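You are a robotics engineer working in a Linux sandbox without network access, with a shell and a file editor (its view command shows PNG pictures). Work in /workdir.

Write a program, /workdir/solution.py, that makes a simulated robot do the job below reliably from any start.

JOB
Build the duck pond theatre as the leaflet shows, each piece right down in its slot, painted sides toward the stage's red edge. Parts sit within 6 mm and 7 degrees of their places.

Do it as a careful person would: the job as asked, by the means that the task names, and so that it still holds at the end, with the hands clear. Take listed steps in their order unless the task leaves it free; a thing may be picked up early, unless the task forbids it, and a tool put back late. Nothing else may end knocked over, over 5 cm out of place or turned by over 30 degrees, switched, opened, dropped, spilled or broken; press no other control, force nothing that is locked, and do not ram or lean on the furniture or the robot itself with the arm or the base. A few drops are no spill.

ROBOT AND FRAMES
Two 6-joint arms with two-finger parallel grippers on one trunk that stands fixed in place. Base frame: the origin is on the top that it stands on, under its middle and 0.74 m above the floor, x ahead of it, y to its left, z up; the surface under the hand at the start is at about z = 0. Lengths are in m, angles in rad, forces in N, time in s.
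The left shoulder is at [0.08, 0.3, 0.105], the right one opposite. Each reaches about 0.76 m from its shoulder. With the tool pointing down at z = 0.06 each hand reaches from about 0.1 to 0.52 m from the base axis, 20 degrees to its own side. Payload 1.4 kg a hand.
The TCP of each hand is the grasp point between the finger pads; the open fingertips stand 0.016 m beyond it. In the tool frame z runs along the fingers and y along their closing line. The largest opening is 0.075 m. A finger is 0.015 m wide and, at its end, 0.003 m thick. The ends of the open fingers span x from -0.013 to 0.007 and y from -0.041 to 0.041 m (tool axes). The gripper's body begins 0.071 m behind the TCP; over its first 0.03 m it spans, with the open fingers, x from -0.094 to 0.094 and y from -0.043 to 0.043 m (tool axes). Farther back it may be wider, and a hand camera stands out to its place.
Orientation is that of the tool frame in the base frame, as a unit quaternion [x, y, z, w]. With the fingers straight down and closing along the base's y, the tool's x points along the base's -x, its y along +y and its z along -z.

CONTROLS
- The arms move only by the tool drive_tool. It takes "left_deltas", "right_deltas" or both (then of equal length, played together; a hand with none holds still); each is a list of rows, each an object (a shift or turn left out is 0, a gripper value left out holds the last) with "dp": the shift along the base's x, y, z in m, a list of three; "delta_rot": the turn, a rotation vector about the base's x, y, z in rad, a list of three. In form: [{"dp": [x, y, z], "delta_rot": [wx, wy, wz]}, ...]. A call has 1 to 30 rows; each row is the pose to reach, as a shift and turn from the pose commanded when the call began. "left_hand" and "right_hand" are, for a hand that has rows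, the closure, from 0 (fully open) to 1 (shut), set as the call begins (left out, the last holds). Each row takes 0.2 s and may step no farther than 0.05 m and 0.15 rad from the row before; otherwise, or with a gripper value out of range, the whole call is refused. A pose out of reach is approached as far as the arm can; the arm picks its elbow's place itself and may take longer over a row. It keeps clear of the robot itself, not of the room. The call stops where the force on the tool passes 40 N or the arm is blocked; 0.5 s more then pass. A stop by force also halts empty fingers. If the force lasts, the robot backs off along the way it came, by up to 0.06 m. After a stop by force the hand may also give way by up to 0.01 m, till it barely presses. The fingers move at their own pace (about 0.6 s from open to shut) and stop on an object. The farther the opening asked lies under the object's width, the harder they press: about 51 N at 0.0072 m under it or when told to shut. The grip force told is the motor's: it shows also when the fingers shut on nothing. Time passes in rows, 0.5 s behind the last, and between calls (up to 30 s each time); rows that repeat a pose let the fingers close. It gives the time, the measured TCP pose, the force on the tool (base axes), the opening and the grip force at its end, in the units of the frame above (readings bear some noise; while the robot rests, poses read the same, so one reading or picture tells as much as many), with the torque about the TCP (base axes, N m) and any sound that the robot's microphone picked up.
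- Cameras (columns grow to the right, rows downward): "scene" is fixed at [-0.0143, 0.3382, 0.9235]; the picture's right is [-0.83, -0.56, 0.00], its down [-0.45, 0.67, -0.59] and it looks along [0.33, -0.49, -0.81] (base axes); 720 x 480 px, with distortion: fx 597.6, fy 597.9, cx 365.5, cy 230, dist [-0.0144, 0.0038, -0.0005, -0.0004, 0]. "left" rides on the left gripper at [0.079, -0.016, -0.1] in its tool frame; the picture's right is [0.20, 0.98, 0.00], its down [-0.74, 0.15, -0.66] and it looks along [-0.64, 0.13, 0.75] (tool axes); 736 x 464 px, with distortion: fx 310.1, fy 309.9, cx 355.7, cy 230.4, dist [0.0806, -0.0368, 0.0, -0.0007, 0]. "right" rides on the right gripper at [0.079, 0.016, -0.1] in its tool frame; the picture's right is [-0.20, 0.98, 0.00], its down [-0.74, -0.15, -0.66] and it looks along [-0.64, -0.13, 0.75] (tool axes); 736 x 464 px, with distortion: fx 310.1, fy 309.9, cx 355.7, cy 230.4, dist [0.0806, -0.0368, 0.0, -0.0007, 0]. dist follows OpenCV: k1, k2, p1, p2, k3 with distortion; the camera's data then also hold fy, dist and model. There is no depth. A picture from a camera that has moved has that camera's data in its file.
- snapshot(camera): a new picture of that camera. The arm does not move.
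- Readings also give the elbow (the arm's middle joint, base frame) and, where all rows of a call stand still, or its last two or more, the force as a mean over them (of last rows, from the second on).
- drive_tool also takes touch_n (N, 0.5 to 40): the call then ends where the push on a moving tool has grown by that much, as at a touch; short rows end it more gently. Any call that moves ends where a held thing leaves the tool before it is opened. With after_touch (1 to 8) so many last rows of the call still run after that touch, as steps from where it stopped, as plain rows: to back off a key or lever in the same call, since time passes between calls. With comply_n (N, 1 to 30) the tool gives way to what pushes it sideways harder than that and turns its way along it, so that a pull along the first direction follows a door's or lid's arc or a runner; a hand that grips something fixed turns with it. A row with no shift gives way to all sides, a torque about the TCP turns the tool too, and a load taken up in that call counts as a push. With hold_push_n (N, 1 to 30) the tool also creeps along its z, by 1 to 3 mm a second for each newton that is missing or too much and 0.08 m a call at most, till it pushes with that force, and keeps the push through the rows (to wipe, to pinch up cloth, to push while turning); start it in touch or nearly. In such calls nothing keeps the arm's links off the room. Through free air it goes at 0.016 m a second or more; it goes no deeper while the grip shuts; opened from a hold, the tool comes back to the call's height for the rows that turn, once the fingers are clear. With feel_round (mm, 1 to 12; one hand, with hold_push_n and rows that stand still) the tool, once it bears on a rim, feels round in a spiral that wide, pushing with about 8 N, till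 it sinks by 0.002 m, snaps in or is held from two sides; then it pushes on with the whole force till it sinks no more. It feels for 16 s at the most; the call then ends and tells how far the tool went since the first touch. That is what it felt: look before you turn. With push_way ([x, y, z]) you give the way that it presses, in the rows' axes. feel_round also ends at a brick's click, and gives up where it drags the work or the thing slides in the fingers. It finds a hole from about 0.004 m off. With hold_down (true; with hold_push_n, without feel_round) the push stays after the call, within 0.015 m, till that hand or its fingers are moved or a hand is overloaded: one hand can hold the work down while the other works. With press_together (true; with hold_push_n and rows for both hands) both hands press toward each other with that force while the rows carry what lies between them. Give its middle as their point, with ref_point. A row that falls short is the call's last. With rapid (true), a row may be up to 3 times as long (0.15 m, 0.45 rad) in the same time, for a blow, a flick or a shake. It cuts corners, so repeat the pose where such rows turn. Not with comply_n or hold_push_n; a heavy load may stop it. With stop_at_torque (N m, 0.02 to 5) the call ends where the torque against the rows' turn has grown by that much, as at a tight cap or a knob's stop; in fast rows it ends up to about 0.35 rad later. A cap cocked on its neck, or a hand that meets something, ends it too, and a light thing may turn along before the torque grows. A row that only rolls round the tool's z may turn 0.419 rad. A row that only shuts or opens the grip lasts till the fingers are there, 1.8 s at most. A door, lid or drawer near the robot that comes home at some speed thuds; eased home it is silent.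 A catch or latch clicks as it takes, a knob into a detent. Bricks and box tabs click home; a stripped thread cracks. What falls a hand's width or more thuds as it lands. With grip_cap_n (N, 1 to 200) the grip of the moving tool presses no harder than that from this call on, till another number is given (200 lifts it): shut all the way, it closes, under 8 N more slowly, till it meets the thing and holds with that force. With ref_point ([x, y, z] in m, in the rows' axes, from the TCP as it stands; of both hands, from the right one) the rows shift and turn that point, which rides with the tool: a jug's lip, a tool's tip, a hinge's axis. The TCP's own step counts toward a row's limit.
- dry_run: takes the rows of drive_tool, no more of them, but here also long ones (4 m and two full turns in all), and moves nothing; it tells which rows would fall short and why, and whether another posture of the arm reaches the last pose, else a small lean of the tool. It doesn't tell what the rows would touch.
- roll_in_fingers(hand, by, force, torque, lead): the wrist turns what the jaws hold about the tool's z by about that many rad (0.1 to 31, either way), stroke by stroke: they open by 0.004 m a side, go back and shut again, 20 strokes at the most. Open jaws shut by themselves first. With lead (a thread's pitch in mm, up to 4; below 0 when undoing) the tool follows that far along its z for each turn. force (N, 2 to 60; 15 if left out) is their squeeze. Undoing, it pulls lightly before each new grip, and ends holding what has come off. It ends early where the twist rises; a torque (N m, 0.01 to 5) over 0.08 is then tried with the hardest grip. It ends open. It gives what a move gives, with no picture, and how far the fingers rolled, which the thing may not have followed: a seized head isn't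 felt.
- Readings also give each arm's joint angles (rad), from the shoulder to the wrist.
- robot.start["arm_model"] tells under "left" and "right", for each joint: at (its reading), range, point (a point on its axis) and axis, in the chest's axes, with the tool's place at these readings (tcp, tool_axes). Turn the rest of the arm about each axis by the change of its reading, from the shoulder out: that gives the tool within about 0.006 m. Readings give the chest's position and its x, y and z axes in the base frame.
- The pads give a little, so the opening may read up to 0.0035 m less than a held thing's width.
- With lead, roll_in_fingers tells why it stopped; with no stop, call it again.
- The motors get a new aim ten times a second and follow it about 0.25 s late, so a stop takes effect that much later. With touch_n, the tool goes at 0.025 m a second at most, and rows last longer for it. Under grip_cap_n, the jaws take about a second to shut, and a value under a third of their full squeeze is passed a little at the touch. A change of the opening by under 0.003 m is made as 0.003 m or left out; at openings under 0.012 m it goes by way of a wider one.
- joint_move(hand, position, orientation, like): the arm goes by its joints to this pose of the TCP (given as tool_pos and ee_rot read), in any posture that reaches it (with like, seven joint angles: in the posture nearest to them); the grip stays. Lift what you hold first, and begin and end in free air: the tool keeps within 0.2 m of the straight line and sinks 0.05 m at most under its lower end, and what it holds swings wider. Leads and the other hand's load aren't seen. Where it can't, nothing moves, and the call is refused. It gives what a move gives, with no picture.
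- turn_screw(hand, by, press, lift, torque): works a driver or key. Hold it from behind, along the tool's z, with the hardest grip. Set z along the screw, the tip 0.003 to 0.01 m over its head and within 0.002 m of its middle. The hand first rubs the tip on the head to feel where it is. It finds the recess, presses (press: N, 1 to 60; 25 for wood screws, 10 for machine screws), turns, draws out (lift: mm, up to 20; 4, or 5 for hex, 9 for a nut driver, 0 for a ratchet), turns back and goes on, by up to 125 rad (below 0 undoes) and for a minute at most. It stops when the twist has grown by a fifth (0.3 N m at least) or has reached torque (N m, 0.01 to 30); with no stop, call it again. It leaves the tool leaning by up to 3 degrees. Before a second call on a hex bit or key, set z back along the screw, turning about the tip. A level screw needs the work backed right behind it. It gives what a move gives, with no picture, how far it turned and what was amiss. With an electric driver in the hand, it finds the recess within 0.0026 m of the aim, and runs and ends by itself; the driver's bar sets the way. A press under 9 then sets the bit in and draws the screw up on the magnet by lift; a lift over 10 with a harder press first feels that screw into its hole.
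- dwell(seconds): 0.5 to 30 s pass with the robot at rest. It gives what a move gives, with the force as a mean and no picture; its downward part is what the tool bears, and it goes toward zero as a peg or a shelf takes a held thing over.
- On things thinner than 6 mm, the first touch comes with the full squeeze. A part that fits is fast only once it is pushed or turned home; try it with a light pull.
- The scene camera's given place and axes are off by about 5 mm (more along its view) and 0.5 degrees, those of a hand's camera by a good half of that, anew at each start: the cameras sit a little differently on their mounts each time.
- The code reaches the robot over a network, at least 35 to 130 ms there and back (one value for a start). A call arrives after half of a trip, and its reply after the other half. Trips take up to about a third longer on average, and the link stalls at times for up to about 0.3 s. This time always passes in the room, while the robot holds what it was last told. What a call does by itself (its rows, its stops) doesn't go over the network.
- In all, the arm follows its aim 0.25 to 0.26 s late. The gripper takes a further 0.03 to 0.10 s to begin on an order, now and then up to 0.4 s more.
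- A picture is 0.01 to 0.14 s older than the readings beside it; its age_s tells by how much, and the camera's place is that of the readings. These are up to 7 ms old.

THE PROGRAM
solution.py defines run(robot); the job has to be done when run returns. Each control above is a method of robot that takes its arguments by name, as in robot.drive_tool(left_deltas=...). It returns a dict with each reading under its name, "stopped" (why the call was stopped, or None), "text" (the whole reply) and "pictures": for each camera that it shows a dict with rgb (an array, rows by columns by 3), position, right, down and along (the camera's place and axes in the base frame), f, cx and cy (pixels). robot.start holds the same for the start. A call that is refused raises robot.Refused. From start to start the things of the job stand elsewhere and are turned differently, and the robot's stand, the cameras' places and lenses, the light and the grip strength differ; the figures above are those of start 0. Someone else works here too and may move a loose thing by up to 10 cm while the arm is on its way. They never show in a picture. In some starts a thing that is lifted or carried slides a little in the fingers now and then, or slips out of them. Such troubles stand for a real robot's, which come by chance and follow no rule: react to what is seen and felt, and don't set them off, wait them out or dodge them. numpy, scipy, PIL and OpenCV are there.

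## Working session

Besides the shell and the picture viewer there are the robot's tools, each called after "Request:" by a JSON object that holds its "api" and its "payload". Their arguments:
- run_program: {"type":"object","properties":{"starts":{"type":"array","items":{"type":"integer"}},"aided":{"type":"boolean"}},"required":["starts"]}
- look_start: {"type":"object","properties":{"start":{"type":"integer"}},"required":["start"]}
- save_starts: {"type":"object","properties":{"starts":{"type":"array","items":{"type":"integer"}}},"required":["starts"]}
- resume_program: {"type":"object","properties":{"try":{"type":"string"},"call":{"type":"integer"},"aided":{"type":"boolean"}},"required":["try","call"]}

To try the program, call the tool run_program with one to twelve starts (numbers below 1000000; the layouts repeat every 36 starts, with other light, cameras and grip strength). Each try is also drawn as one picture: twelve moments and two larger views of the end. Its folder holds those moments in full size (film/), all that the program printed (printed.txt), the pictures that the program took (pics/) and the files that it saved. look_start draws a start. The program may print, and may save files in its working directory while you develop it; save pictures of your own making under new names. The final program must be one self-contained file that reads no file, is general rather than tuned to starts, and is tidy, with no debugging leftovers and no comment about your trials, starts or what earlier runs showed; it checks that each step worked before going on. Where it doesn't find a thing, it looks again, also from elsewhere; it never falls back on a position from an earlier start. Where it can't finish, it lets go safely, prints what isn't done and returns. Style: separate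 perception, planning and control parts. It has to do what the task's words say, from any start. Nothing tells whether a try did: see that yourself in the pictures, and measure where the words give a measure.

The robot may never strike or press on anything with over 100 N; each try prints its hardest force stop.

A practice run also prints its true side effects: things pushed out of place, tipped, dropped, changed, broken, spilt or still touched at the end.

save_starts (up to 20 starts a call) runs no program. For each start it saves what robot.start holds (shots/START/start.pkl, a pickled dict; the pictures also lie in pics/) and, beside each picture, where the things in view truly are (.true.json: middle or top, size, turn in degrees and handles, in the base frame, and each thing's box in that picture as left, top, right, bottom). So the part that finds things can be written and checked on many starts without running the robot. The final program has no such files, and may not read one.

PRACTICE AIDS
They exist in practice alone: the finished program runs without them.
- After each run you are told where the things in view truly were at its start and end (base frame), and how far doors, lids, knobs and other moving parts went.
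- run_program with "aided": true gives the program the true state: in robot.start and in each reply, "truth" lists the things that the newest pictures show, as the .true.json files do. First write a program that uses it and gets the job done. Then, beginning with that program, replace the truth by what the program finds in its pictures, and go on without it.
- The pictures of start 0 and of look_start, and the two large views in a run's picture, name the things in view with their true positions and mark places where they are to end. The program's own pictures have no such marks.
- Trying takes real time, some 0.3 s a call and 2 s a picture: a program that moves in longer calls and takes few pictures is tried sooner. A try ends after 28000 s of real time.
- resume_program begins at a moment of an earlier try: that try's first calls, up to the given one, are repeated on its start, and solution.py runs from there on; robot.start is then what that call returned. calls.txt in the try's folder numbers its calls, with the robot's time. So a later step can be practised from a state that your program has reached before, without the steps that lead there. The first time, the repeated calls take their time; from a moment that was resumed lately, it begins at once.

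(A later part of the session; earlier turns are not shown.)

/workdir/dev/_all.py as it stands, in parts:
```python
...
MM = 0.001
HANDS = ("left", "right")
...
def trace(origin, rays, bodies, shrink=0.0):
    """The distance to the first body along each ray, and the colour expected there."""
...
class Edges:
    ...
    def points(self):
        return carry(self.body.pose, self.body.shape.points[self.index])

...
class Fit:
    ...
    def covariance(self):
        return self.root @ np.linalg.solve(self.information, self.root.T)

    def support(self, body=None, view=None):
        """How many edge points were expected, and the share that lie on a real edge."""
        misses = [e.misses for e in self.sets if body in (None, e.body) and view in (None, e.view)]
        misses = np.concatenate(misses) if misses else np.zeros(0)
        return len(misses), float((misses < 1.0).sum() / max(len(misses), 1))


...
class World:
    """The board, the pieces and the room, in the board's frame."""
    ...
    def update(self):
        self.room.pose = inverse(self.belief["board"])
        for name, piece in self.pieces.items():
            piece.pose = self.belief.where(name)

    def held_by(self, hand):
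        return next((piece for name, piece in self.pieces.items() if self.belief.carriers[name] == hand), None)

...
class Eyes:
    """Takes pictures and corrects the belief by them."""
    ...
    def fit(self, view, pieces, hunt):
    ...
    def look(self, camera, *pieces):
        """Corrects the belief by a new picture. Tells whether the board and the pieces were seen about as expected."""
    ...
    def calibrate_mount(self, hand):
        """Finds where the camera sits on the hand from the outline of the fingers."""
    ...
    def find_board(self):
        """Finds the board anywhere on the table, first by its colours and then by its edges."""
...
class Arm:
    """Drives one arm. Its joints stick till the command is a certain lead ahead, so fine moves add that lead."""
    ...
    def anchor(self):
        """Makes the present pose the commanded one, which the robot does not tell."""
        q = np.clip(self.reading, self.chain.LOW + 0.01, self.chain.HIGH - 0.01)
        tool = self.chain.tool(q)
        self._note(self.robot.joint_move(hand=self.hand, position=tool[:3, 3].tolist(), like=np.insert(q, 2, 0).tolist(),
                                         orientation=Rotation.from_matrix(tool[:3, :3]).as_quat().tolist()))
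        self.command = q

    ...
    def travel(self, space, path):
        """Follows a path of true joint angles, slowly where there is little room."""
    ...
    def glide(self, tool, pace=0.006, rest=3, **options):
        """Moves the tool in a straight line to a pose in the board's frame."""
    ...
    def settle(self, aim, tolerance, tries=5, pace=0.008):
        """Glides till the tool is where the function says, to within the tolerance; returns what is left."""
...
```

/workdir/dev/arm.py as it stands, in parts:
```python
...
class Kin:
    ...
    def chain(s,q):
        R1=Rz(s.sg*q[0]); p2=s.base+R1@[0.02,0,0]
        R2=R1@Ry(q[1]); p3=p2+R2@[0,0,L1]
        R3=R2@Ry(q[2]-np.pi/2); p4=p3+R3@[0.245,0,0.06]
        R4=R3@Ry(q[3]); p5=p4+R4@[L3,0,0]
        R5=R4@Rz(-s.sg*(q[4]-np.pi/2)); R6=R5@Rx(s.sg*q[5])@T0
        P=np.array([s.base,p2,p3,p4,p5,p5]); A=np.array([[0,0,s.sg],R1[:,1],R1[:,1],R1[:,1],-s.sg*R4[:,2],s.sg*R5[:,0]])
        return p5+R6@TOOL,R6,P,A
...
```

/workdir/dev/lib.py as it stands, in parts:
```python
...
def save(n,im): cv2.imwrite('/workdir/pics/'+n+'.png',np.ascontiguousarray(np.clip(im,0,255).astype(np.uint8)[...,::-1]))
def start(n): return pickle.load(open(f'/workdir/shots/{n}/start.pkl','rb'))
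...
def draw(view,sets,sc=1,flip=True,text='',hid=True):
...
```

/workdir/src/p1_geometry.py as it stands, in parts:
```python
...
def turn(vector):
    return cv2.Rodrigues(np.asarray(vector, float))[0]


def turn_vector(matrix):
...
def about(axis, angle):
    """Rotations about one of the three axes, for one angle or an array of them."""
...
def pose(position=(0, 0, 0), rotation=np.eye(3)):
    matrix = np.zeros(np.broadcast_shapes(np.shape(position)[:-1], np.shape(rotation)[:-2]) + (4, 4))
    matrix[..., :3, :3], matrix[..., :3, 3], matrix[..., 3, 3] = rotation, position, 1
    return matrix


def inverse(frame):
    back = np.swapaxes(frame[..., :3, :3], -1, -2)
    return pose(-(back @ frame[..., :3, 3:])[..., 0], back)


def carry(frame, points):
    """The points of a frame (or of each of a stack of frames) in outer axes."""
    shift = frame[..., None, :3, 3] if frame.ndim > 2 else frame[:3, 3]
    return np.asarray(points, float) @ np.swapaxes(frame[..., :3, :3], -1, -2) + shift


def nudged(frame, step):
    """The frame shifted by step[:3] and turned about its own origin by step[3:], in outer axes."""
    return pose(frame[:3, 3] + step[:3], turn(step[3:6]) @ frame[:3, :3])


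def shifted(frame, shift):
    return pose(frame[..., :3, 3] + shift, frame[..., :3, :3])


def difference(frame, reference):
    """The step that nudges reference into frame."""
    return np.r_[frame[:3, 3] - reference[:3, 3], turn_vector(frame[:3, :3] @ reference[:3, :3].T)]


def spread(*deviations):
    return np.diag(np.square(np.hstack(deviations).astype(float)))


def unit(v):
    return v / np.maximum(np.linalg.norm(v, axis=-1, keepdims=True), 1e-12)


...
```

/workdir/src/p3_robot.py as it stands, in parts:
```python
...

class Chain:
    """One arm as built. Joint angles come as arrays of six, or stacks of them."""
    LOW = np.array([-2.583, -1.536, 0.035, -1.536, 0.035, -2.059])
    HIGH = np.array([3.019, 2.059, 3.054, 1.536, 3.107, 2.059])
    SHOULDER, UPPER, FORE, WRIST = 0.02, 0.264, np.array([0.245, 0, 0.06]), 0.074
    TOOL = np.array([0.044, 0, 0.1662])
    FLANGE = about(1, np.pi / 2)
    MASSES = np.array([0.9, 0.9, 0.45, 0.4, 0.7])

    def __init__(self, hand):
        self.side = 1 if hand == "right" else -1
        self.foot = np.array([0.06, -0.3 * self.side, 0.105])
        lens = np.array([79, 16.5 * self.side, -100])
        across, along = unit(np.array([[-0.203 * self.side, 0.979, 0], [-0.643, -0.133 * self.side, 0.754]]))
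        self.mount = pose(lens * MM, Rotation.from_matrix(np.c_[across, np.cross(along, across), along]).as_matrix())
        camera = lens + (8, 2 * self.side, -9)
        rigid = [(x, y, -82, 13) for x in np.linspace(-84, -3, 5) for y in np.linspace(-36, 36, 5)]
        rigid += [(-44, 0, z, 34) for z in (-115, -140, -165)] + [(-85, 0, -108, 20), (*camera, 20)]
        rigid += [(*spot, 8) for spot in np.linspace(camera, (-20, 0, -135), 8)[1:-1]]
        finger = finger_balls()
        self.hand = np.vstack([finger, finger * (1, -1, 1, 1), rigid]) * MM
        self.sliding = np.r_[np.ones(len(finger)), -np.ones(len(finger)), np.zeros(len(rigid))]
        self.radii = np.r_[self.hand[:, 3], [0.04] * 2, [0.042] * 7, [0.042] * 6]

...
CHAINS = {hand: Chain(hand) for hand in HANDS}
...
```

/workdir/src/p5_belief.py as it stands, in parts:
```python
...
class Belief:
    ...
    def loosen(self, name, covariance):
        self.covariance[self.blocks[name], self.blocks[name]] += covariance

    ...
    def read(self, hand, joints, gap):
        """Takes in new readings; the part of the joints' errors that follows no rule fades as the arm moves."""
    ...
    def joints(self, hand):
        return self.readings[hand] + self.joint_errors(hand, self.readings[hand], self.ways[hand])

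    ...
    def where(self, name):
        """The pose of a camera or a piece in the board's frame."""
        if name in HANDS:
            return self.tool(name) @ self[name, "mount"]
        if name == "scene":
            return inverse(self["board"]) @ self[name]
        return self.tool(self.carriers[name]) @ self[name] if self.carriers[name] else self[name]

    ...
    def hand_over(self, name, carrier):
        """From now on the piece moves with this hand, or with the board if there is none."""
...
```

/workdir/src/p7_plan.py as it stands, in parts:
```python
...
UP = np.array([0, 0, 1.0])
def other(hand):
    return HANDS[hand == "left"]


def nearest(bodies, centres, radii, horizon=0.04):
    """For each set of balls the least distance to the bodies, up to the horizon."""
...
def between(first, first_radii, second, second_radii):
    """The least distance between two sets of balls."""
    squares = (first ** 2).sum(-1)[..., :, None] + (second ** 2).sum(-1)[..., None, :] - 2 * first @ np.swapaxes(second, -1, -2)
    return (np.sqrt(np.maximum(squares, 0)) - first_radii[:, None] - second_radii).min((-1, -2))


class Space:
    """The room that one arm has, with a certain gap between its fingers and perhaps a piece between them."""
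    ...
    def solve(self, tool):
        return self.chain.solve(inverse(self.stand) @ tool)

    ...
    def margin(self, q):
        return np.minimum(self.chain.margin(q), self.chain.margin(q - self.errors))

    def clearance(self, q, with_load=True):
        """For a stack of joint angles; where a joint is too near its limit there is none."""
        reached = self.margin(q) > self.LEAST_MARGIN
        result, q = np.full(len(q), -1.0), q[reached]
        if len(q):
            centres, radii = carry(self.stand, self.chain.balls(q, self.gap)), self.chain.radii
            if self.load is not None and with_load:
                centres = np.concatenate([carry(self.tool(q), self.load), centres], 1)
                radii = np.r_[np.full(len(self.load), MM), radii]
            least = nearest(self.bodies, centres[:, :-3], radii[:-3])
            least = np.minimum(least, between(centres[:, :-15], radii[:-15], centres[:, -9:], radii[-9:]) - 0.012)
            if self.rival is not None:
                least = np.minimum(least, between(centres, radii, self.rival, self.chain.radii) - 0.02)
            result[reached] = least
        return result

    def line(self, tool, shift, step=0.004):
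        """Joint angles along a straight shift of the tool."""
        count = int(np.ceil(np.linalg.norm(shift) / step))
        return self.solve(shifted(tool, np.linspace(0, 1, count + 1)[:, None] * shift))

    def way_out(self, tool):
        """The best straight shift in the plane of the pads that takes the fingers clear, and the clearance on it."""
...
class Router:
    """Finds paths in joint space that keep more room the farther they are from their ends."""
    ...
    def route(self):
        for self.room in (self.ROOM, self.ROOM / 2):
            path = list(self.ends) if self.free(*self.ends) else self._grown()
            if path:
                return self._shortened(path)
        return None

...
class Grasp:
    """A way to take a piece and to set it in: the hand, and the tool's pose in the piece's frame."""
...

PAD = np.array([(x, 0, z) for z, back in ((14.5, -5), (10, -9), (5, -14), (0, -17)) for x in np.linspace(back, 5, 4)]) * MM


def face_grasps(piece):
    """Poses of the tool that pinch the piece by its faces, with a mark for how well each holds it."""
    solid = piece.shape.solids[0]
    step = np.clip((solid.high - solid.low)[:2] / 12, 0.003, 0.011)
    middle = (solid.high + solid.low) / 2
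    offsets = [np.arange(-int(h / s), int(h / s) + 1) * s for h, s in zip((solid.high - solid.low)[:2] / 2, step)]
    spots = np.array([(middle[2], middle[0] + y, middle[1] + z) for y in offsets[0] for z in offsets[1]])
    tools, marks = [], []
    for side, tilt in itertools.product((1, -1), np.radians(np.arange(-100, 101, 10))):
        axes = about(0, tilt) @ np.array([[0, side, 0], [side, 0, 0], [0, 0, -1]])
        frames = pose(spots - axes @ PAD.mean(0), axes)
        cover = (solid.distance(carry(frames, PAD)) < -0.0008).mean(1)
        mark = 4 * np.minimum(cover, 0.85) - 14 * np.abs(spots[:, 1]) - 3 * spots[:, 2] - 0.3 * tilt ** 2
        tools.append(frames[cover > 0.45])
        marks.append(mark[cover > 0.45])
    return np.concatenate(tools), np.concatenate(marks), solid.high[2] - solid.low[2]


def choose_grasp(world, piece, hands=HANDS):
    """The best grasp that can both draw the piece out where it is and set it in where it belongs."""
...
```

```bash
cd /workdir; python - <<'EOF'
s=open('src/p1_geometry.py').read()
s=s.replace('''def spread(''','''def swung(covariance, arm):
    """The covariance of a frame's step, given that of a pivot from which it lies at this offset."""
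    lever = np.eye(6)
    lever[:3, 3:] = np.cross(arm, np.eye(3))
    return lever @ covariance @ lever.T


def spread(''')
open('src/p1_geometry.py','w').write(s)
s=open('src/p3_robot.py').read()
s=s.replace('''        rigid = [(x, y, -82, 13) for x in np.linspace(-84, -3, 5) for y in np.linspace(-36, 36, 5)]
''','''        rigid = [(x, y, -76, 6) for x in np.linspace(-89, 2, 8) for y in (-38, 38)]
        rigid += [(x, y, -76, 6) for x in (-89, 2) for y in (-24, -8, 8, 24)]
        rigid += [(x, y, -85, 14) for x in np.linspace(-80, -7, 4) for y in np.linspace(-29, 29, 4)]
''')
s=s.replace('''class Chain:''','''PAD = np.array([(x, 0, z) for z, back in ((14.5, -5), (10, -9), (5, -14), (0, -17)) for x in np.linspace(back, 5, 4)]) * MM
PINCH = PAD.mean(0)


class Chain:''')
open('src/p3_robot.py','w').write(s)
s=open('src/p5_belief.py').read()
s+='''
    def lay_flat(self, name):
        """A piece that hangs free in a hand lies flat between the pads, whatever was thought before."""
        grip, block = self[name], self.blocks[name]
        normal = grip[:3, np.abs(grip[1, :3]).argmax()]
        axes = turn(np.cross(normal, (0, np.sign(normal[1]), 0))) @ grip[:3, :3]
        spot = carry(inverse(grip), PINCH) * (np.abs(axes[1]) < 0.5)
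        self.anchors[name], self.state[block] = pose(PINCH - axes @ spot, axes), 0
        across = np.r_[block][[1, 3, 5]]
        self.covariance[across] = self.covariance[:, across] = 0
        self.let_slip(name, spread(0.0002, 0.0002, 0.0002, 0.006, 0.004, 0.006))

    def let_slip(self, name, covariance):
        """Allows for a step of a held piece about the pinch, in the tool's axes."""
        self.loosen(name, swung(covariance, self[name][:3, 3] - PINCH))
'''
open('src/p5_belief.py','w').write(s)
s=open('src/p7_plan.py').read()
a=s.index('PAD = np.array'); b=s.index('def face_grasps')
s=s[:a]+s[b:]
s=s.replace("axes @ PAD.mean(0)","axes @ PINCH")
s+='''

def choose_view(world, space, hand, points, rng, distances, direction=UP, cone=0.9, room=0.025, near=None):
    """Joint angles from which the hand's camera sees most of the points, from about the given direction."""
    count, target = 2500, points.mean(0)
    ways = unit(unit(np.asarray(direction, float)) + cone * unit(rng.standard_normal((count, 3))) * rng.random((count, 1)) ** 0.5)
    eyes = target + ways * rng.uniform(*distances, (count, 1))
    across = unit(np.cross(ways, rng.standard_normal((count, 3))))
    cameras = pose(eyes, np.stack([across, np.cross(-ways, across), -ways], -1) @ about(0, -rng.uniform(0.1, 0.45, count)))
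    q = space.solve(cameras @ inverse(world.belief[hand, "mount"]))
    scores = 3 * np.minimum(space.margin(q), 0.2) + ways @ unit(np.asarray(direction, float)) - np.linalg.norm(eyes - target, axis=1) / distances[1]
    if near is not None:
        scores -= 0.15 * np.linalg.norm(q - near, axis=1)
    order = [k for k in np.argsort(-scores) if scores[k] > -9 and space.margin(q[k]) > 0.08][:300]
    order = np.array(order, int)[space.clearance(q[order]) > room][:40]
    scene = [world.board, *world.pieces.values()]
    best = (-np.inf, None)
    for k in order:
        lengths, rays = np.linalg.norm(points - eyes[k], axis=1), unit(points - eyes[k])
        local = rays @ cameras[k, :3, :3]
        seen = (trace(eyes[k], rays, scene, 0.3 * MM)[0] > lengths - MM) & (np.abs(local[:, 0]) < local[:, 2])
        seen &= (local[:, 1] > -0.7 * local[:, 2]) & (local[:, 1] < 0.1 * local[:, 2])
        if space.rival is not None:
            along = np.clip((space.rival - eyes[k]) @ rays.T, 0, lengths)
            seen &= (np.linalg.norm(eyes[k] + along[..., None] * rays - space.rival[:, None], axis=2) > space.chain.radii[:, None]).all(0)
        best = max(best, (4 * seen.mean() + scores[k], q[k]), key=lambda option: option[0])
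    return best[1]
'''
open('src/p7_plan.py','w').write(s)
EOF
cat > src/p9_job.py <<'EOF'
# ======================================================================================
# The job
# ======================================================================================


class Trouble(Exception):
    """A step did not work."""


class Builder:
    PARKED = np.array([-0.75, -0.35, 1.45, 1.1, 1.57, 0.0])

    def __init__(self, robot):
        self.world = World()
        self.belief, self.eyes = self.world.belief, Eyes(robot, self.world)
        self.arms = {hand: Arm(robot, hand, self.world) for hand in HANDS}
        self.rng = np.random.default_rng(1)

    def space(self, hand, **options):
        held = self.world.held_by(hand)
        return Space(self.world, hand, self.arms[hand].gap, held, held and self.belief[held.name], **options)

    def go(self, hand, q):
        space = self.space(hand)
        path = None if q is None or np.isnan(q).any() else Router(space, self.belief.joints(hand), q, self.rng).route()
        if path is None:
            raise Trouble("no free path for the %s arm" % hand)
        self.arms[hand].travel(space, path)

    def park(self, hand):
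        if np.abs(self.belief.joints(hand) - self.PARKED).max() > 0.15:
            self.go(hand, self.PARKED)

    def watch(self, hand, points, pieces=(), **options):
        """Moves a hand to where it sees the points, and looks."""
        self.go(hand, choose_view(self.world, self.space(hand), hand, points, self.rng, near=self.belief.joints(hand), **options))
        self.arms[hand].grip(None, 4)
        return self.eyes.look(hand, *pieces)

    def prepare(self):
        if not self.eyes.find_board():
            raise Trouble("the stage is not in sight")
        for hand, arm in self.arms.items():
            arm.anchor()
            self.eyes.calibrate_mount(hand)
            arm.glide(shifted(self.belief.tool(hand), 0.03 * UP), 0.02, 0)
            self.park(hand)
        for hand, arm in self.arms.items():
            side = -CHAINS[hand].side
            for (x, y), way, distances in (((0, 0.1), (-0.3, 0.3, 1), (0.36, 0.42)), ((0, 0), (-0.1, 1, 1), (0.25, 0.33)),
                                           ((0.03, 0.2), (-1, -0.2, 1.3), (0.25, 0.33))):
                spots = np.array([(x + u, side * y + v, 0.025) for u in (-0.08, 0, 0.08) for v in (-0.1, 0, 0.1)])
                self.watch(hand, spots, distances=distances, direction=np.multiply(way, (1, side, 1)), cone=0.6, room=0.039)
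                if arm.gap > 0.05:
                    arm.grip(0.014, 5)
                    self.eyes.calibrate_mount(hand)
            self.park(hand)

    def take(self, piece, grasp):
        hand, arm = grasp.hand, self.arms[grasp.hand]
        if abs(arm.gap - grasp.gap) > 0.002:
            arm.grip(grasp.gap)
        space = self.space(hand)
        out, _ = space.way_out(piece.pose @ grasp.tool)
        self.go(hand, space.solve(shifted(piece.pose @ grasp.tool, out)))
        arm.settle(lambda: shifted(piece.pose @ grasp.tool, out), 0.003, 1)
        self.eyes.look(hand, piece)
        SAY("before", arm.settle(lambda: shifted(piece.pose @ grasp.tool, 0.85 * out), 0.001, 2))
        SAY("at", arm.settle(lambda: piece.pose @ grasp.tool, 0.0007, 2))
        self.eyes.look(hand, piece)
        SAY("at", arm.settle(lambda: piece.pose @ grasp.tool, 0.0005, 3))
        tool = self.belief.tool(hand)
        arm.grip(0, 6)
        SAY("shut", difference(self.belief.tool(hand), tool), arm.gap, arm.force)
        self.belief.loosen(piece.name, World.IN_SLOT)
        self.belief.loosen("board", spread(0.0003, 0.0003, 0, 0, 0, 0.001))
        self.eyes.look(hand, piece)
        self.belief.hand_over(piece.name, hand)
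        tool = self.belief.tool(hand)
        SAY("up", arm.settle(lambda: shifted(tool, (piece.depth + Grasp.CLEAR) * UP), 0.002, 2, 0.003), arm.gap, arm.force)
        self.belief.lay_flat(piece.name)
        self.belief.loosen("board", spread(0.0003, 0.0003, 0, 0, 0, 0.001))
        self.eyes.look(hand, piece)
        SAY("grip", difference(self.belief[piece.name], inverse(grasp.tool)))

    def bring(self, piece, hand):
        arm = self.arms[hand]

        def above(height):
            return lambda: shifted(piece.goal, height * UP) @ inverse(self.belief[piece.name])

        space = self.space(hand)
        q = space.line(above(piece.depth + 0.004)(), 0.05 * UP)
        clearances = space.clearance(q)
        clearances = np.where(np.minimum.accumulate(clearances) > 0, np.minimum(clearances, 0.012), -1)
        self.go(hand, q[np.argmax(clearances - 1e-4 * np.arange(len(q)))])
        self.belief.let_slip(piece.name, spread(0.0005, 0, 0.0005, 0, 0.008, 0))
        arm.grip(None, 3)
        self.eyes.look(hand, piece)
        SAY("hover", arm.settle(above(piece.depth + 0.005), 0.0007, 3, 0.005))
        self.eyes.look(hand, piece)
        return above

    def sink(self, piece, hand, above):
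        arm = self.arms[hand]
        SAY("low", arm.settle(above(piece.depth + 0.0015), 0.0003, 4))
        self.eyes.look(hand, piece)
        SAY("low", arm.settle(above(piece.depth + 0.001), 0.00025, 3), arm.force)
        for height in (piece.depth - 0.002, piece.depth - 0.006, 0.003, -0.001):
            arm.glide(above(height)(), 0.002)
            SAY("in", difference(self.belief.where(piece.name), piece.goal), arm.force, (arm.command - arm.reading) * 1000)
        self.belief.let_slip(piece.name, spread(0.001, 0.0003, 0.001, 0.01, 0.02, 0.01))
        self.eyes.look(hand, piece)
        SAY("seen", difference(piece.pose, piece.goal))

    def let_go(self, piece, hand, gap):
        arm = self.arms[hand]
        self.belief.hand_over(piece.name, None)
        arm.grip(gap, 4)
        self.belief.loosen(piece.name, spread(0.001, 0.001, 0.003, 0.02, 0.02, 0.01))
        self.belief.loosen("board", spread(0.0003, 0.0003, 0, 0, 0, 0.001))
        self.eyes.look(hand, piece)
        SAY("free", difference(piece.pose, piece.goal))
        tool = self.belief.tool(hand)
        out, least = self.space(hand).way_out(tool)
        arm.glide(shifted(tool, 0.04 * UP if out is None else out), 0.006)
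        self.eyes.look(hand, piece)
        SAY("left", difference(piece.pose, piece.goal))
EOF
cat > dev/rig.py <<'EOF'
"""dev harness: logs calls, draws fits"""
import lib
from lib import *
import traceback
class Spy:
    def __init__(s,robot): s.r=robot; s.start=robot.start; s.n=0; s.log=[]; s.last=robot.start; s.b=None; s.t=0; s.pic=None
    def __getattr__(s,name):
        def call(**kw):
            t=time.time(); r=getattr(s.r,name)(**kw); s.n+=1; s.t+=time.time()-t
            if name!='snapshot':
                s.last=r
                if r.get('stopped') or 'out of reach' in r['text']: print('!!',s.n,name,r.get('stopped'),[l for l in r['text'].split('\n') if ':' not in l[:24]])
            else: s.pic=r
            s.log.append((name,kw,{k:v for k,v in r.items() if k not in('pictures',)})); return r
        return call
S=dict(spy=None,views=[],quiet=False)
def SAY(tag,*a):
    print('  [%d] %s'%(S['spy'].n,tag),*[np.array2string(x*1000,precision=1) if isinstance(x,np.ndarray) and x.shape==(6,) and i==0 else np.array2string(x,precision=1) if isinstance(x,np.ndarray) else x for i,x in enumerate(a)],flush=True)
def REPORT(fit,attempt):
    spy=S['spy']; v=fit.views[0]; b=spy.b; n=spy.n
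    sup=[fit.support(t) for t in fit.targets]; d=(fit.root@fit.state).reshape(-1,6)*1000
    txt='%d %s %s'%(n,v.camera,' '.join('%d/%.2f'%x for x in sup))
    if not S['quiet'] or attempt: print('    look',txt,'try',attempt,' '.join(np.array2string(x,precision=1) for x in d),flush=True)
    os.makedirs('fits',exist_ok=True); cv2.imwrite('fits/%04d.jpg'%n,draw(v,fit.sets,2,flip=v.camera!='scene',text=txt,hid=True)[...,::-1],[1,88])
    be=b.belief
    S['views'].append(dict(n=n,camera=v.camera,pose=v.pose.copy(),cov=fit.covariance(),sup=sup,readings=dict(be.readings),gaps=dict(be.gaps),ways={k:x.copy() for k,x in be.ways.items()},
        commands={h:a.command for h,a in b.arms.items()},pieces={k:p.pose.copy() for k,p in b.world.pieces.items()},carriers=dict(be.carriers),targets=[getattr(t,'name',None) for t in fit.targets],
        tools={h:be.tool(h) for h in HANDS} if 'board' in be.blocks else None,
        pic={**spy.pic['pictures'][v.camera],'rgb':cv2.imencode('.png',spy.pic['pictures'][v.camera]['rgb'])[1]}))
lib.SAY=SAY; lib.REPORT=REPORT
def rigged(job):
    def run(robot):
        spy=S['spy']=Spy(robot); t=time.time()
        try:
            spy.b=b=Builder(spy); job(b,spy)
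        except Exception: traceback.print_exc(file=sys.stdout)
        finally:
            print('calls',spy.n,'real %.0f'%(time.time()-t),'in calls %.0f'%spy.t,'cpu %.0f'%time.process_time())
            pickle.dump(dict(log=spy.log,views=S['views']),open('log.pkl','wb'))
    return run
def load(run):
    d=pickle.load(open(glob.glob('/workdir/runs/%03d_*/log.pkl'%run)[0],'rb'))
    for v in d['views']: v['pic']['rgb']=cv2.imdecode(v['pic']['rgb'],1)
    return d
EOF
cat > dev/show.py <<'EOF'
import sys,glob,cv2,numpy as np
run=int(sys.argv[1]); d=glob.glob('/workdir/runs/%03d_*'%run)[0]; cols=int(sys.argv[2]); ims=[]
for n in sys.argv[3:]: ims.append(cv2.resize(cv2.imread(d+'/fits/%04d.jpg'%int(n)),(1472,928)))
while len(ims)%cols: ims.append(ims[0]*0)
im=np.vstack([np.hstack(ims[i:i+cols]) for i in range(0,len(ims),cols)]); f=min(1,1700/im.shape[1])
cv2.imwrite('/workdir/pics/a.png',cv2.resize(im,None,fx=f,fy=f,interpolation=cv2.INTER_AREA))
EOF
sed -i 's/^_src=.*/_src="".join(open(f).read()+"\\n\\n" for f in sorted(glob.glob("\/workdir\/src\/p*.py")))/' dev/lib.py
cat > solution.py <<'EOF'
import sys; sys.path.insert(0,'/workdir/dev')
from rig import *
def job(b,spy):
    b.prepare()
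    for name in ('apple tree',):
        p=b.world.pieces[name]; g=choose_grasp(b.world,p); print(name,g.hand,g.tool)
        b.park(other(g.hand)); b.take(p,g); above=b.bring(p,g.hand)
        pts=carry(p.pose,p.shape.points[p.shape.points[:,2]<0.005][::4])
        b.watch(other(g.hand),pts,[p],distances=(0.09,0.16),direction=(-1,-.3,.5),cone=0.6,room=0.015)
        b.sink(p,g.hand,above); b.eyes.look(other(g.hand),p); b.let_go(p,g.hand,g.gap); b.eyes.look(other(g.hand),p)
run=rigged(job)
EOF
cat > dev/fake.py <<'EOF'
"""kinematic stand-in used only to shake out code errors"""
import rig; from rig import *
class Fake:
    def __init__(s,n):
        s.start=start(n); s.r=dict(s.start); s.c={h:pose(s.r[h+'_tool_pos'],Rotation.from_quat(s.r[h+'_ee_rot']).as_matrix()) for h in HANDS}; s.w=None; s.rows=0
    def _r(s):
        for h in HANDS:
            s.r[h+'_tool_pos']=s.c[h][:3,3]; s.r[h+'_ee_rot']=Rotation.from_matrix(s.c[h][:3,:3]).as_quat(); s.r[h+'_joint angles']=np.insert(CHAINS[h].solve(s.c[h]),2,0)
        return dict(s.r)
    def joint_move(s,hand,position,orientation,like): s.c[hand]=pose(position,Rotation.from_quat(orientation).as_matrix()); return s._r()
    def drive_tool(s,**kw):
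        for h in HANDS:
            if h+'_deltas' in kw:
                R=np.array([[0]*6]+[r['dp']+r['delta_rot'] for r in kw[h+'_deltas']]); s.rows+=len(R)-1
                for a,b in zip(R,R[1:]): assert np.linalg.norm((a-b)[:3])<.05 and np.linalg.norm(turn_vector(turn(a[3:])@turn(b[3:]).T))<.15,(a,b)
                s.c[h]=nudged(s.c[h],R[-1])
            if h+'_hand' in kw: s.r[h+'_finger_gap']=max(.075*(1-kw[h+'_hand']),.003)
        return s._r()
    def snapshot(s,camera): return s.start
if __name__=='__main__':
    lib.Eyes.look=lambda s,*a: s.world.update() or True; lib.Eyes.calibrate_mount=lambda s,h: True
    os.chdir('/tmp'); sys.path.insert(0,'/workdir'); import solution; f=Fake(int(sys.argv[1])); solution.run(f); print('rows',f.rows)
EOF
cd dev; python fake.py 0 2>&1 | tail -30
```

```text
    look 1 scene 1236/0.94 try 0 [ 1.5 -1.8  2.9 -1.6  1.3 -4.4]
Traceback (most recent call last):
  File "/workdir/dev/rig.py", line 35, in run
    spy.b=b=Builder(spy); job(b,spy)
                          ~~~^^^^^^^
  File "/workdir/solution.py", line 4, in job
    b.prepare()
    ~~~~~~~~~^^
  File "/workdir/dev/_all.py", line 1439, in prepare
    self.watch(hand, spots, distances=distances, direction=np.multiply(way, (1, side, 1)), cone=0.6, room=0.039)
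    ~~~~~~~~~~^^^^^^^^^^^^^^^^^^^^^^^^^^^^^^^^^^^^^^^^^^^^^^^^^^^^^^^^^^^^^^^^^^^^^^^^^^^^^^^^^^^^^^^^^^^^^^^^^^
  File "/workdir/dev/_all.py", line 1422, in watch
    self.go(hand, choose_view(self.world, self.space(hand), hand, points, self.rng, near=self.belief.joints(hand), **options))
    ~~~~~~~^^^^^^^^^^^^^^^^^^^^^^^^^^^^^^^^^^^^^^^^^^^^^^^^^^^^^^^^^^^^^^^^^^^^^^^^^^^^^^^^^^^^^^^^^^^^^^^^^^^^^^^^^^^^^^^^^^^
  File "/workdir/dev/_all.py", line 1413, in go
    raise Trouble("no free path for the %s arm" % hand)
lib.Trouble: no free path for the right arm
calls 15 real 3 in calls 0 cpu 4
rows 119
```

```bash
cd /workdir; python - <<'EOF'
s=open('src/p7_plan.py').read()
s=s.replace('''            least = nearest(self.bodies, centres[:, :-3], radii[:-3])
            least = np.minimum(least, between(centres[:, :-15], radii[:-15], centres[:, -9:], radii[-9:]) - 0.012)
''','''            least = nearest(self.bodies, centres[:, :-5], radii[:-5])
            least = np.minimum(least, 2 * (between(centres[:, :-15], radii[:-15], centres[:, -9:], radii[-9:]) - 0.012))
''')
open('src/p7_plan.py','w').write(s)
s=open('src/p9_job.py').read()
s=s.replace('''        path = None if q is None or np.isnan(q).any() else Router(space, self.belief.joints(hand), q, self.rng).route()
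''','''        if q is None or np.isnan(q).any():
            raise Trouble("the %s arm does not reach" % hand)
        path = Router(space, self.belief.joints(hand), q, self.rng).route()
''')
open('src/p9_job.py','w').write(s)
EOF
cd dev; python fake.py 0 2>&1 | tail -30 | cut -c1-200
```

```text
    look 1 scene 1236/0.94 try 0 [ 1.5 -1.8  2.9 -1.6  1.3 -4.4]
Traceback (most recent call last):
  File "/workdir/dev/rig.py", line 35, in run
    spy.b=b=Builder(spy); job(b,spy)
                          ~~~^^^^^^^
  File "/workdir/solution.py", line 4, in job
    b.prepare()
    ~~~~~~~~~^^
  File "/workdir/dev/_all.py", line 1441, in prepare
    self.watch(hand, spots, distances=distances, direction=np.multiply(way, (1, side, 1)), cone=0.6, room=0.039)
    ~~~~~~~~~~^^^^^^^^^^^^^^^^^^^^^^^^^^^^^^^^^^^^^^^^^^^^^^^^^^^^^^^^^^^^^^^^^^^^^^^^^^^^^^^^^^^^^^^^^^^^^^^^^^
  File "/workdir/dev/_all.py", line 1424, in watch
    self.go(hand, choose_view(self.world, self.space(hand), hand, points, self.rng, near=self.belief.joints(hand), **options))
    ~~~~~~~^^^^^^^^^^^^^^^^^^^^^^^^^^^^^^^^^^^^^^^^^^^^^^^^^^^^^^^^^^^^^^^^^^^^^^^^^^^^^^^^^^^^^^^^^^^^^^^^^^^^^^^^^^^^^^^^^^^
  File "/workdir/dev/_all.py", line 1412, in go
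    raise Trouble("the %s arm does not reach" % hand)
lib.Trouble: the right arm does not reach
calls 15 real 3 in calls 0 cpu 4
rows 119
```

```bash
cd /workdir; python - <<'EOF'
s=open('src/p7_plan.py').read()
s=s.replace("count, target = 2500,","count, target = 8000,")
s=s.replace('''    order = [k for k in np.argsort(-scores) if scores[k] > -9 and space.margin(q[k]) > 0.08][:300]
    order = np.array(order, int)[space.clearance(q[order]) > room][:40]
''','''    order = np.flatnonzero(space.margin(q) > 0.08)
    order = order[np.argsort(-scores[order])][:500]
    order = order[space.clearance(q[order]) > room][:40]
''')
open('src/p7_plan.py','w').write(s)
s=open('src/p9_job.py').read()
s=s.replace("((0, 0.1), (-0.3, 0.3, 1), (0.36, 0.42))","((0.03, 0.12), (-0.3, 0.2, 1), (0.28, 0.38))").replace("cone=0.6, room=0.039","cone=0.9, room=0.039").replace("(0.25, 0.33)","(0.2, 0.33)")
open('src/p9_job.py','w').write(s)
EOF
cd dev; python fake.py 0 2>&1 | tail -30 | cut -c1-200
```

```text
    look 1 scene 1236/0.94 try 0 [ 1.5 -1.8  2.9 -1.6  1.3 -4.4]
apple tree left [[ 0.      1.      0.      0.    ]
 [ 0.9397  0.     -0.342   0.0055]
 [-0.342   0.     -0.9397  0.0699]
 [ 0.      0.      0.      1.    ]]
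  [26] before [-0.5  0.3 -8.  15.4 15.6  4.6]
  [28] at [-1.6  0.7 -8.1 16.5 14.   5. ]
  [31] at [  1.7  -0.7   8.1 -16.7 -13.8  -4.9]
  [32] shut [0. 0. 0. 0. 0. 0.] 0.003 [ 0.1 -0.5 -0.8]
  [34] up [  1.1  -0.4   7.9  -5.5 -14.9  -0. ] 0.003 [ 0.1 -0.5 -0.8]
  [34] grip [ -4.5   0.   -7.1  -0.  -16.7   0. ]
  [39] hover [ 2.2  0.9 -1.5  6.7  4.3  5. ]
Traceback (most recent call last):
  File "/workdir/dev/rig.py", line 35, in run
    spy.b=b=Builder(spy); job(b,spy)
                          ~~~^^^^^^^
  File "/workdir/solution.py", line 9, in job
    b.watch(other(g.hand),pts,[p],distances=(0.09,0.16),direction=(-1,-.3,.5),cone=0.6,room=0.015)
    ~~~~~~~^^^^^^^^^^^^^^^^^^^^^^^^^^^^^^^^^^^^^^^^^^^^^^^^^^^^^^^^^^^^^^^^^^^^^^^^^^^^^^^^^^^^^^^
  File "/workdir/dev/_all.py", line 1425, in watch
    self.go(hand, choose_view(self.world, self.space(hand), hand, points, self.rng, near=self.belief.joints(hand), **options))
    ~~~~~~~^^^^^^^^^^^^^^^^^^^^^^^^^^^^^^^^^^^^^^^^^^^^^^^^^^^^^^^^^^^^^^^^^^^^^^^^^^^^^^^^^^^^^^^^^^^^^^^^^^^^^^^^^^^^^^^^^^^
  File "/workdir/dev/_all.py", line 1413, in go
    raise Trouble("the %s arm does not reach" % hand)
lib.Trouble: the right arm does not reach
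calls 39 real 5 in calls 0 cpu 7
rows 355
```

```bash
cd /workdir; sed -i 's/distances=(0.09,0.16),direction=(-1,-.3,.5),cone=0.6/distances=(0.1,0.22),direction=(-1,-.3,.6),cone=1.0/' solution.py; cd dev; python fake.py 0 2>&1 | tail -8 | cut -c1-200
```

```text
  File "/workdir/dev/_all.py", line 1425, in watch
    self.go(hand, choose_view(self.world, self.space(hand), hand, points, self.rng, near=self.belief.joints(hand), **options))
    ~~~~~~~^^^^^^^^^^^^^^^^^^^^^^^^^^^^^^^^^^^^^^^^^^^^^^^^^^^^^^^^^^^^^^^^^^^^^^^^^^^^^^^^^^^^^^^^^^^^^^^^^^^^^^^^^^^^^^^^^^^
  File "/workdir/dev/_all.py", line 1413, in go
    raise Trouble("the %s arm does not reach" % hand)
lib.Trouble: the right arm does not reach
calls 39 real 6 in calls 0 cpu 7
rows 355
```

Request:
{"api": "run_program", "payload": {"starts": [0]}}

```text
start 0: the program ran to its end; ended at 96 s after 56 calls; force stops 0; side effects: flat apple is still touched; picture: runs/009_start0/film.png
truly, at the start (base frame, m): sky flat middle [0.459, 0.107, 0.088], turned -90.0 degrees; hill flat middle [0.459, -0.427, 0.056], turned -90.0 degrees; apple tree middle [0.389, 0.162, 0.073], turned -90.0 degrees; cherry tree middle [0.389, 0.052, 0.073], turned -90.0 degrees; long wave strip middle [0.389, -0.427, 0.032], turned -90.0 degrees; mother duck middle [0.319, 0.161, 0.046], turned -90.0 degrees; duckling middle [0.319, 0.046, 0.034], turned -90.0 degrees; duckling middle [0.319, -0.364, 0.034], turned -90.0 degrees; short wave strip middle [0.254, 0.107, 0.026], turned -90.0 degrees; reed clump middle [0.319, -0.435, 0.046], turned -90.0 degrees; reed clump middle [0.319, -0.5, 0.046], turned -90.0 degrees; card sun middle [0.196, 0.107, 0.059], turned -90.0 degrees; curtain pillar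 middle [0.254, -0.382, 0.087], turned -90.0 degrees; curtain pillar middle [0.254, -0.472, 0.087], turned -90.0 degrees; star arch middle [0.439, -0.16, 0.029], turned -90.0 degrees
truly, at the end (base frame, m): sky flat middle [0.459, 0.107, 0.088], turned -90.0 degrees; hill flat middle [0.459, -0.427, 0.056], turned -90.0 degrees; apple tree middle [0.303, -0.094, 0.085], turned -90.0 degrees; cherry tree middle [0.389, 0.052, 0.073], turned -90.0 degrees; long wave strip middle [0.389, -0.427, 0.032], turned -90.0 degrees; mother duck middle [0.319, 0.161, 0.046], turned -90.0 degrees; duckling middle [0.319, -0.364, 0.034], turned -90.0 degrees; short wave strip middle [0.254, 0.107, 0.026], turned -90.0 degrees; reed clump middle [0.319, -0.435, 0.046], turned -90.0 degrees; reed clump middle [0.319, -0.5, 0.046], turned -90.0 degrees; curtain pillar middle [0.254, -0.382, 0.087], turned -90.0 degrees; curtain pillar middle [0.254, -0.472, 0.087], turned -90.0 degrees; star arch middle [0.439, -0.16, 0.029], turned -90.0 degrees; theatre stage middle [0.277, -0.16, 0.019], turned -90.0 degrees; theatre board middle [0.324, -0.16, 0.03], turned -90.0 degrees; theatre leaflet middle [0.617, -0.215, 0.133], turned -90.0 degrees
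.3  24.8]
    look 14 left 49/0.80 53/0.79 try 0 [-0.  -0.1  0.1 -0.4 -0.4  0.1]
    look 17 left 1140/0.97 try 0 [ 1.6  0.2  0.5  4.2  0.8 -2.6]
    look 20 left 1306/0.97 try 0 [-0.3 -1.3 -0.5 -1.6 -0.4  4.9]
    look 24 right 1052/0.98 try 1 [  4.1   2.7   0.7  -2.2 -10.3 -35. ]
    look 26 right 70/0.93 53/0.87 try 0 [ 0.2 -0.4  0.1 -1.9 -1.  -2.6]
    look 29 right 1081/0.84 try 0 [  0.5   0.9   3.7 -19.1   2.7   0.7]
    look 32 right 1037/0.93 try 0 [-0.5  0.8  0.3 -0.2  3.8  1.1]
apple tree left [[ 0.      1.      0.      0.    ]
 [ 0.9397  0.     -0.342   0.0055]
 [-0.342   0.     -0.9397  0.0699]
 [ 0.      0.      0.      1.    ]]
    look 36 left 1018/0.82 159/0.67 try 0 [ 1.3  0.7 -0.9 -4.3  7.   0.2] [-0.1  0.1 -0.  -0.3  2.2  2.1]
  [37] before [ 0.5 -0.4  0.5 -4.2 -3.8 -0.3]
  [39] at [ 2.1 -0.2  4.  -2.3 -9.2 -2.7]
    look 40 left 1008/0.77 276/0.72 try 0 [-0.4 -0.3 -0.7 -0.5  1.9  0.4] [ 0.   0.1  0.1  0.4 -1.2 -2.9]
  [43] at [-0.4  0.7  0.5  1.5 -0.8 -3.3]
  [44] shut [-0.4 -0.1  0.5  2.8  0.3  2.8] 0.0036 [1.4 0.3 0. ]
    look 45 left 1042/0.81 199/0.77 try 0 [ 0.4 -0.  -0.7 -1.9  0.2 -1.9] [0.  0.  0.1 0.6 2.6 0.7]
  [47] up [ 0.9 -0.4  2.1 -1.9 -6.9  1.6] 0.0036 [-0.2  0.2 -1.3]
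    look 48 left 1024/0.81 217/0.76 try 0 [-0.5  0.2  0.1  2.3  0.4  1.7] [-0.4  0.6  0.   1.9  2.2 -2.1]
  [48] grip [ 0.8 -0.1 -0.9  2.7  0.4  2.4]
    look 52 left 859/0.94 197/0.46 try 2 [-1.  -0.4  0.5 -4.1 -2.2 -2.5] [-1.3 -0.7  0.6 -0.5 -2.1 -0.8]
  [55] hover [-0.4 -0.1  3.2 -2.8 -0.8  1.3]
    look 56 left 832/0.88 213/0.37 try 2 [-0.5 -0.2 -0.8  2.8 -0.7  2.4] [-0.2  0.5 -1.2  3.6 -0.6  2.8]
Traceback (most recent call last):
  File "/workdir/dev/rig.py", line 35, in run
    spy.b=b=Builder(spy); job(b,spy)
                          ~~~^^^^^^^
  File "solution.py", line 9, in job
    b.watch(other(g.hand),pts,[p],distances=(0.1,0.22),direction=(-1,-.3,.6),cone=1.0,room=0.015)
    ~~~~~~~^^^^^^^^^^^^^^^^^^^^^^^^^^^^^^^^^^^^^^^^^^^^^^^^^^^^^^^^^^^^^^^^^^^^^^^^^^^^^^^^^^^^^^
  File "/workdir/dev/_all.py", line 1425, in watch
    self.go(hand, choose_view(self.world, self.space(hand), hand, points, self.rng, near=self.belief.joints(hand), **options))
    ~~~~~~~^^^^^^^^^^^^^^^^^^^^^^^^^^^^^^^^^^^^^^^^^^^^^^^^^^^^^^^^^^^^^^^^^^^^^^^^^^^^^^^^^^^^^^^^^^^^^^^^^^^^^^^^^^^^^^^^^^^
  File "/workdir/dev/_all.py", line 1413, in go
    raise Trouble("the %s arm does not reach" % hand)
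lib.Trouble: the right arm does not reach
calls 56 real 87 in calls 79 cpu 9
```

```bash
cd /workdir; python dev/show.py 9 2 40 48 52 56
```

```text
(no output)
```

View /workdir/pics/a.png

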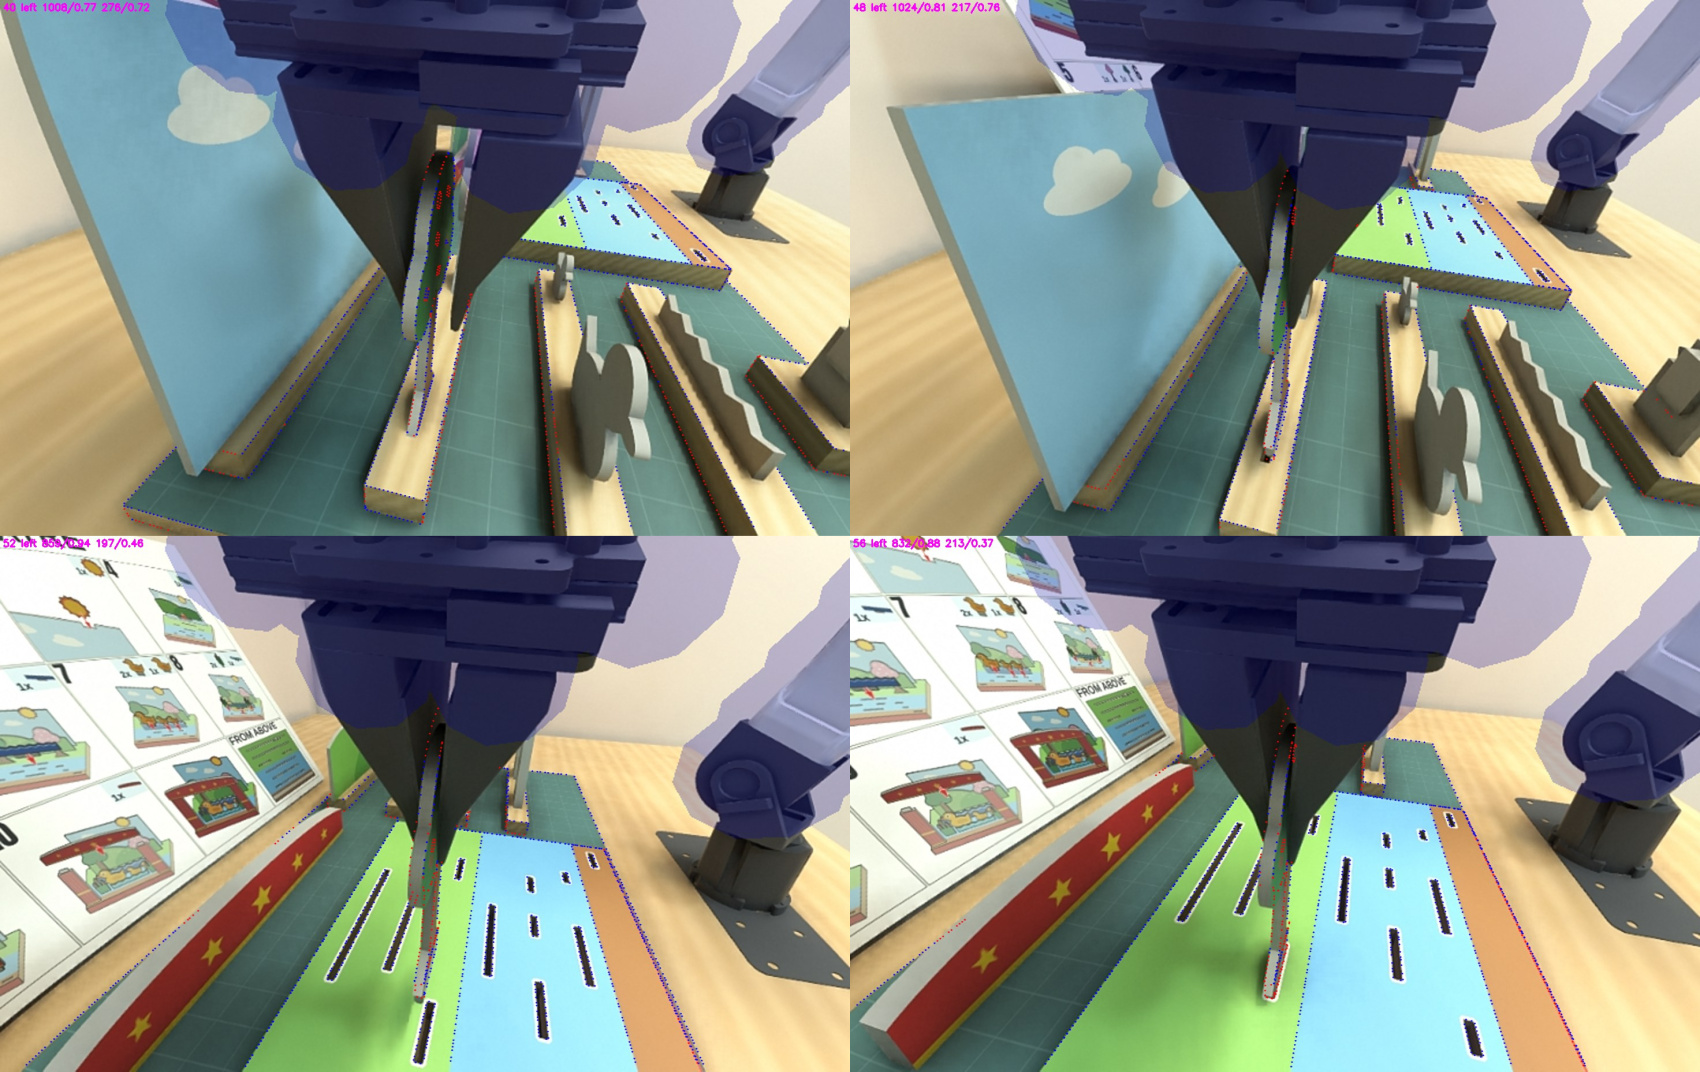

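```bash
cd /workdir/dev; python - <<'EOF'
from rig import *
d=load(9); V={v['n']:v for v in d['views']}
save('a',np.hstack([cv2.resize(np.ascontiguousarray(V[n]['pic']['rgb'][::-1,::-1][110:430,325:415]),None,fx=3.6,fy=3.6,interpolation=cv2.INTER_CUBIC) for n in (40,45,48,52,56)]))
for i,(name,kw,r) in enumerate(d['log']):
    if 42<i<56 and name!='snapshot': print(i+1,len(kw['left_deltas']),r['time_s'],r['left_finger_gap'],r['left_gripper_force'],r['left_force'],[l for l in r['text'].split('\n') if ':' not in l[:24]])
print(d['log'][50][2]['text'])
EOF
```

```text
44 6 75.2 0.0036 51.4 [1.4, 0.3, 0.0] ["left joints allow a turn about the tool's z of: [0.698, -3.491]"]
46 11 78.2 0.0036 50.7 [-0.7, 0.3, -2.3] ["left joints allow a turn about the tool's z of: [0.698, -3.491]"]
47 6 80.0 0.0036 50.9 [-0.2, 0.2, -1.3] ["left joints allow a turn about the tool's z of: [0.698, -3.491]"]
49 30 87.0 0.0034 51.5 [-0.4, 0.7, -0.9] ["left joints allow a turn about the tool's z of: [1.396, -2.793]"]
50 6 88.8 0.0034 51.4 [0.7, -0.1, 1.4] ["left joints allow a turn about the tool's z of: [1.396, -2.618]"]
51 3 90.0 0.0034 50.7 [-0.5, -0.1, 0.2] ["left joints allow a turn about the tool's z of: [1.396, -2.618]"]
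53 10 93.0 0.0034 51.0 [0.8, -0.1, 1.8] ["left joints allow a turn about the tool's z of: [1.396, -2.618]"]
54 4 94.3 0.0034 50.7 [-2.5, 2.7, -2.5] ["left joints allow a turn about the tool's z of: [1.396, -2.618]"]
55 4 95.7 0.0034 51.6 [3.3, -2.8, 1.3] ["left joints allow a turn about the tool's z of: [1.396, -2.618]"]
time_s: 90.0
left_tool_pos: [0.3017, -0.098, 0.1467]
left_ee_rot: [0.7, 0.677, -0.162, 0.156]
left_force: [-0.5, -0.1, 0.2]
left_mean force: [-0.2, 0.48, 0.54]
left_moment: [-0.05, -0.01, 0.0]
left_finger_gap: 0.0034
left_gripper_force: 50.7
left_joint angles: [0.983, 0.585, 0.0, 0.99, 1.19, 1.311, -0.572]
left_elbow: [0.1521, 0.1619, 0.3249]
right_tool_pos: [0.2722, -0.5001, 0.3381]
right_ee_rot: [0.3, 0.84, -0.173, 0.418]
right_force: [0.6, -0.2, -0.2]
right_mean force: [0.49, 0.09, 0.04]
right_moment: [-0.01, 0.07, 0.01]
right_finger_gap: 0.0134
right_gripper_force: 0.1
right_joint angles: [-0.756, -0.347, 0.0, 1.461, 1.089, 1.555, -0.061]
right_elbow: [0.0092, -0.252, 0.353]
left joints allow a turn about the tool's z of: [1.396, -2.618]
chest position: [0.0001, -0.0001, 0.1048]
chest axes: [[1.0, 0.0, 0.0], [0.0, 1.0, 0.0], [0.0, 0.0, 1.0]]
```

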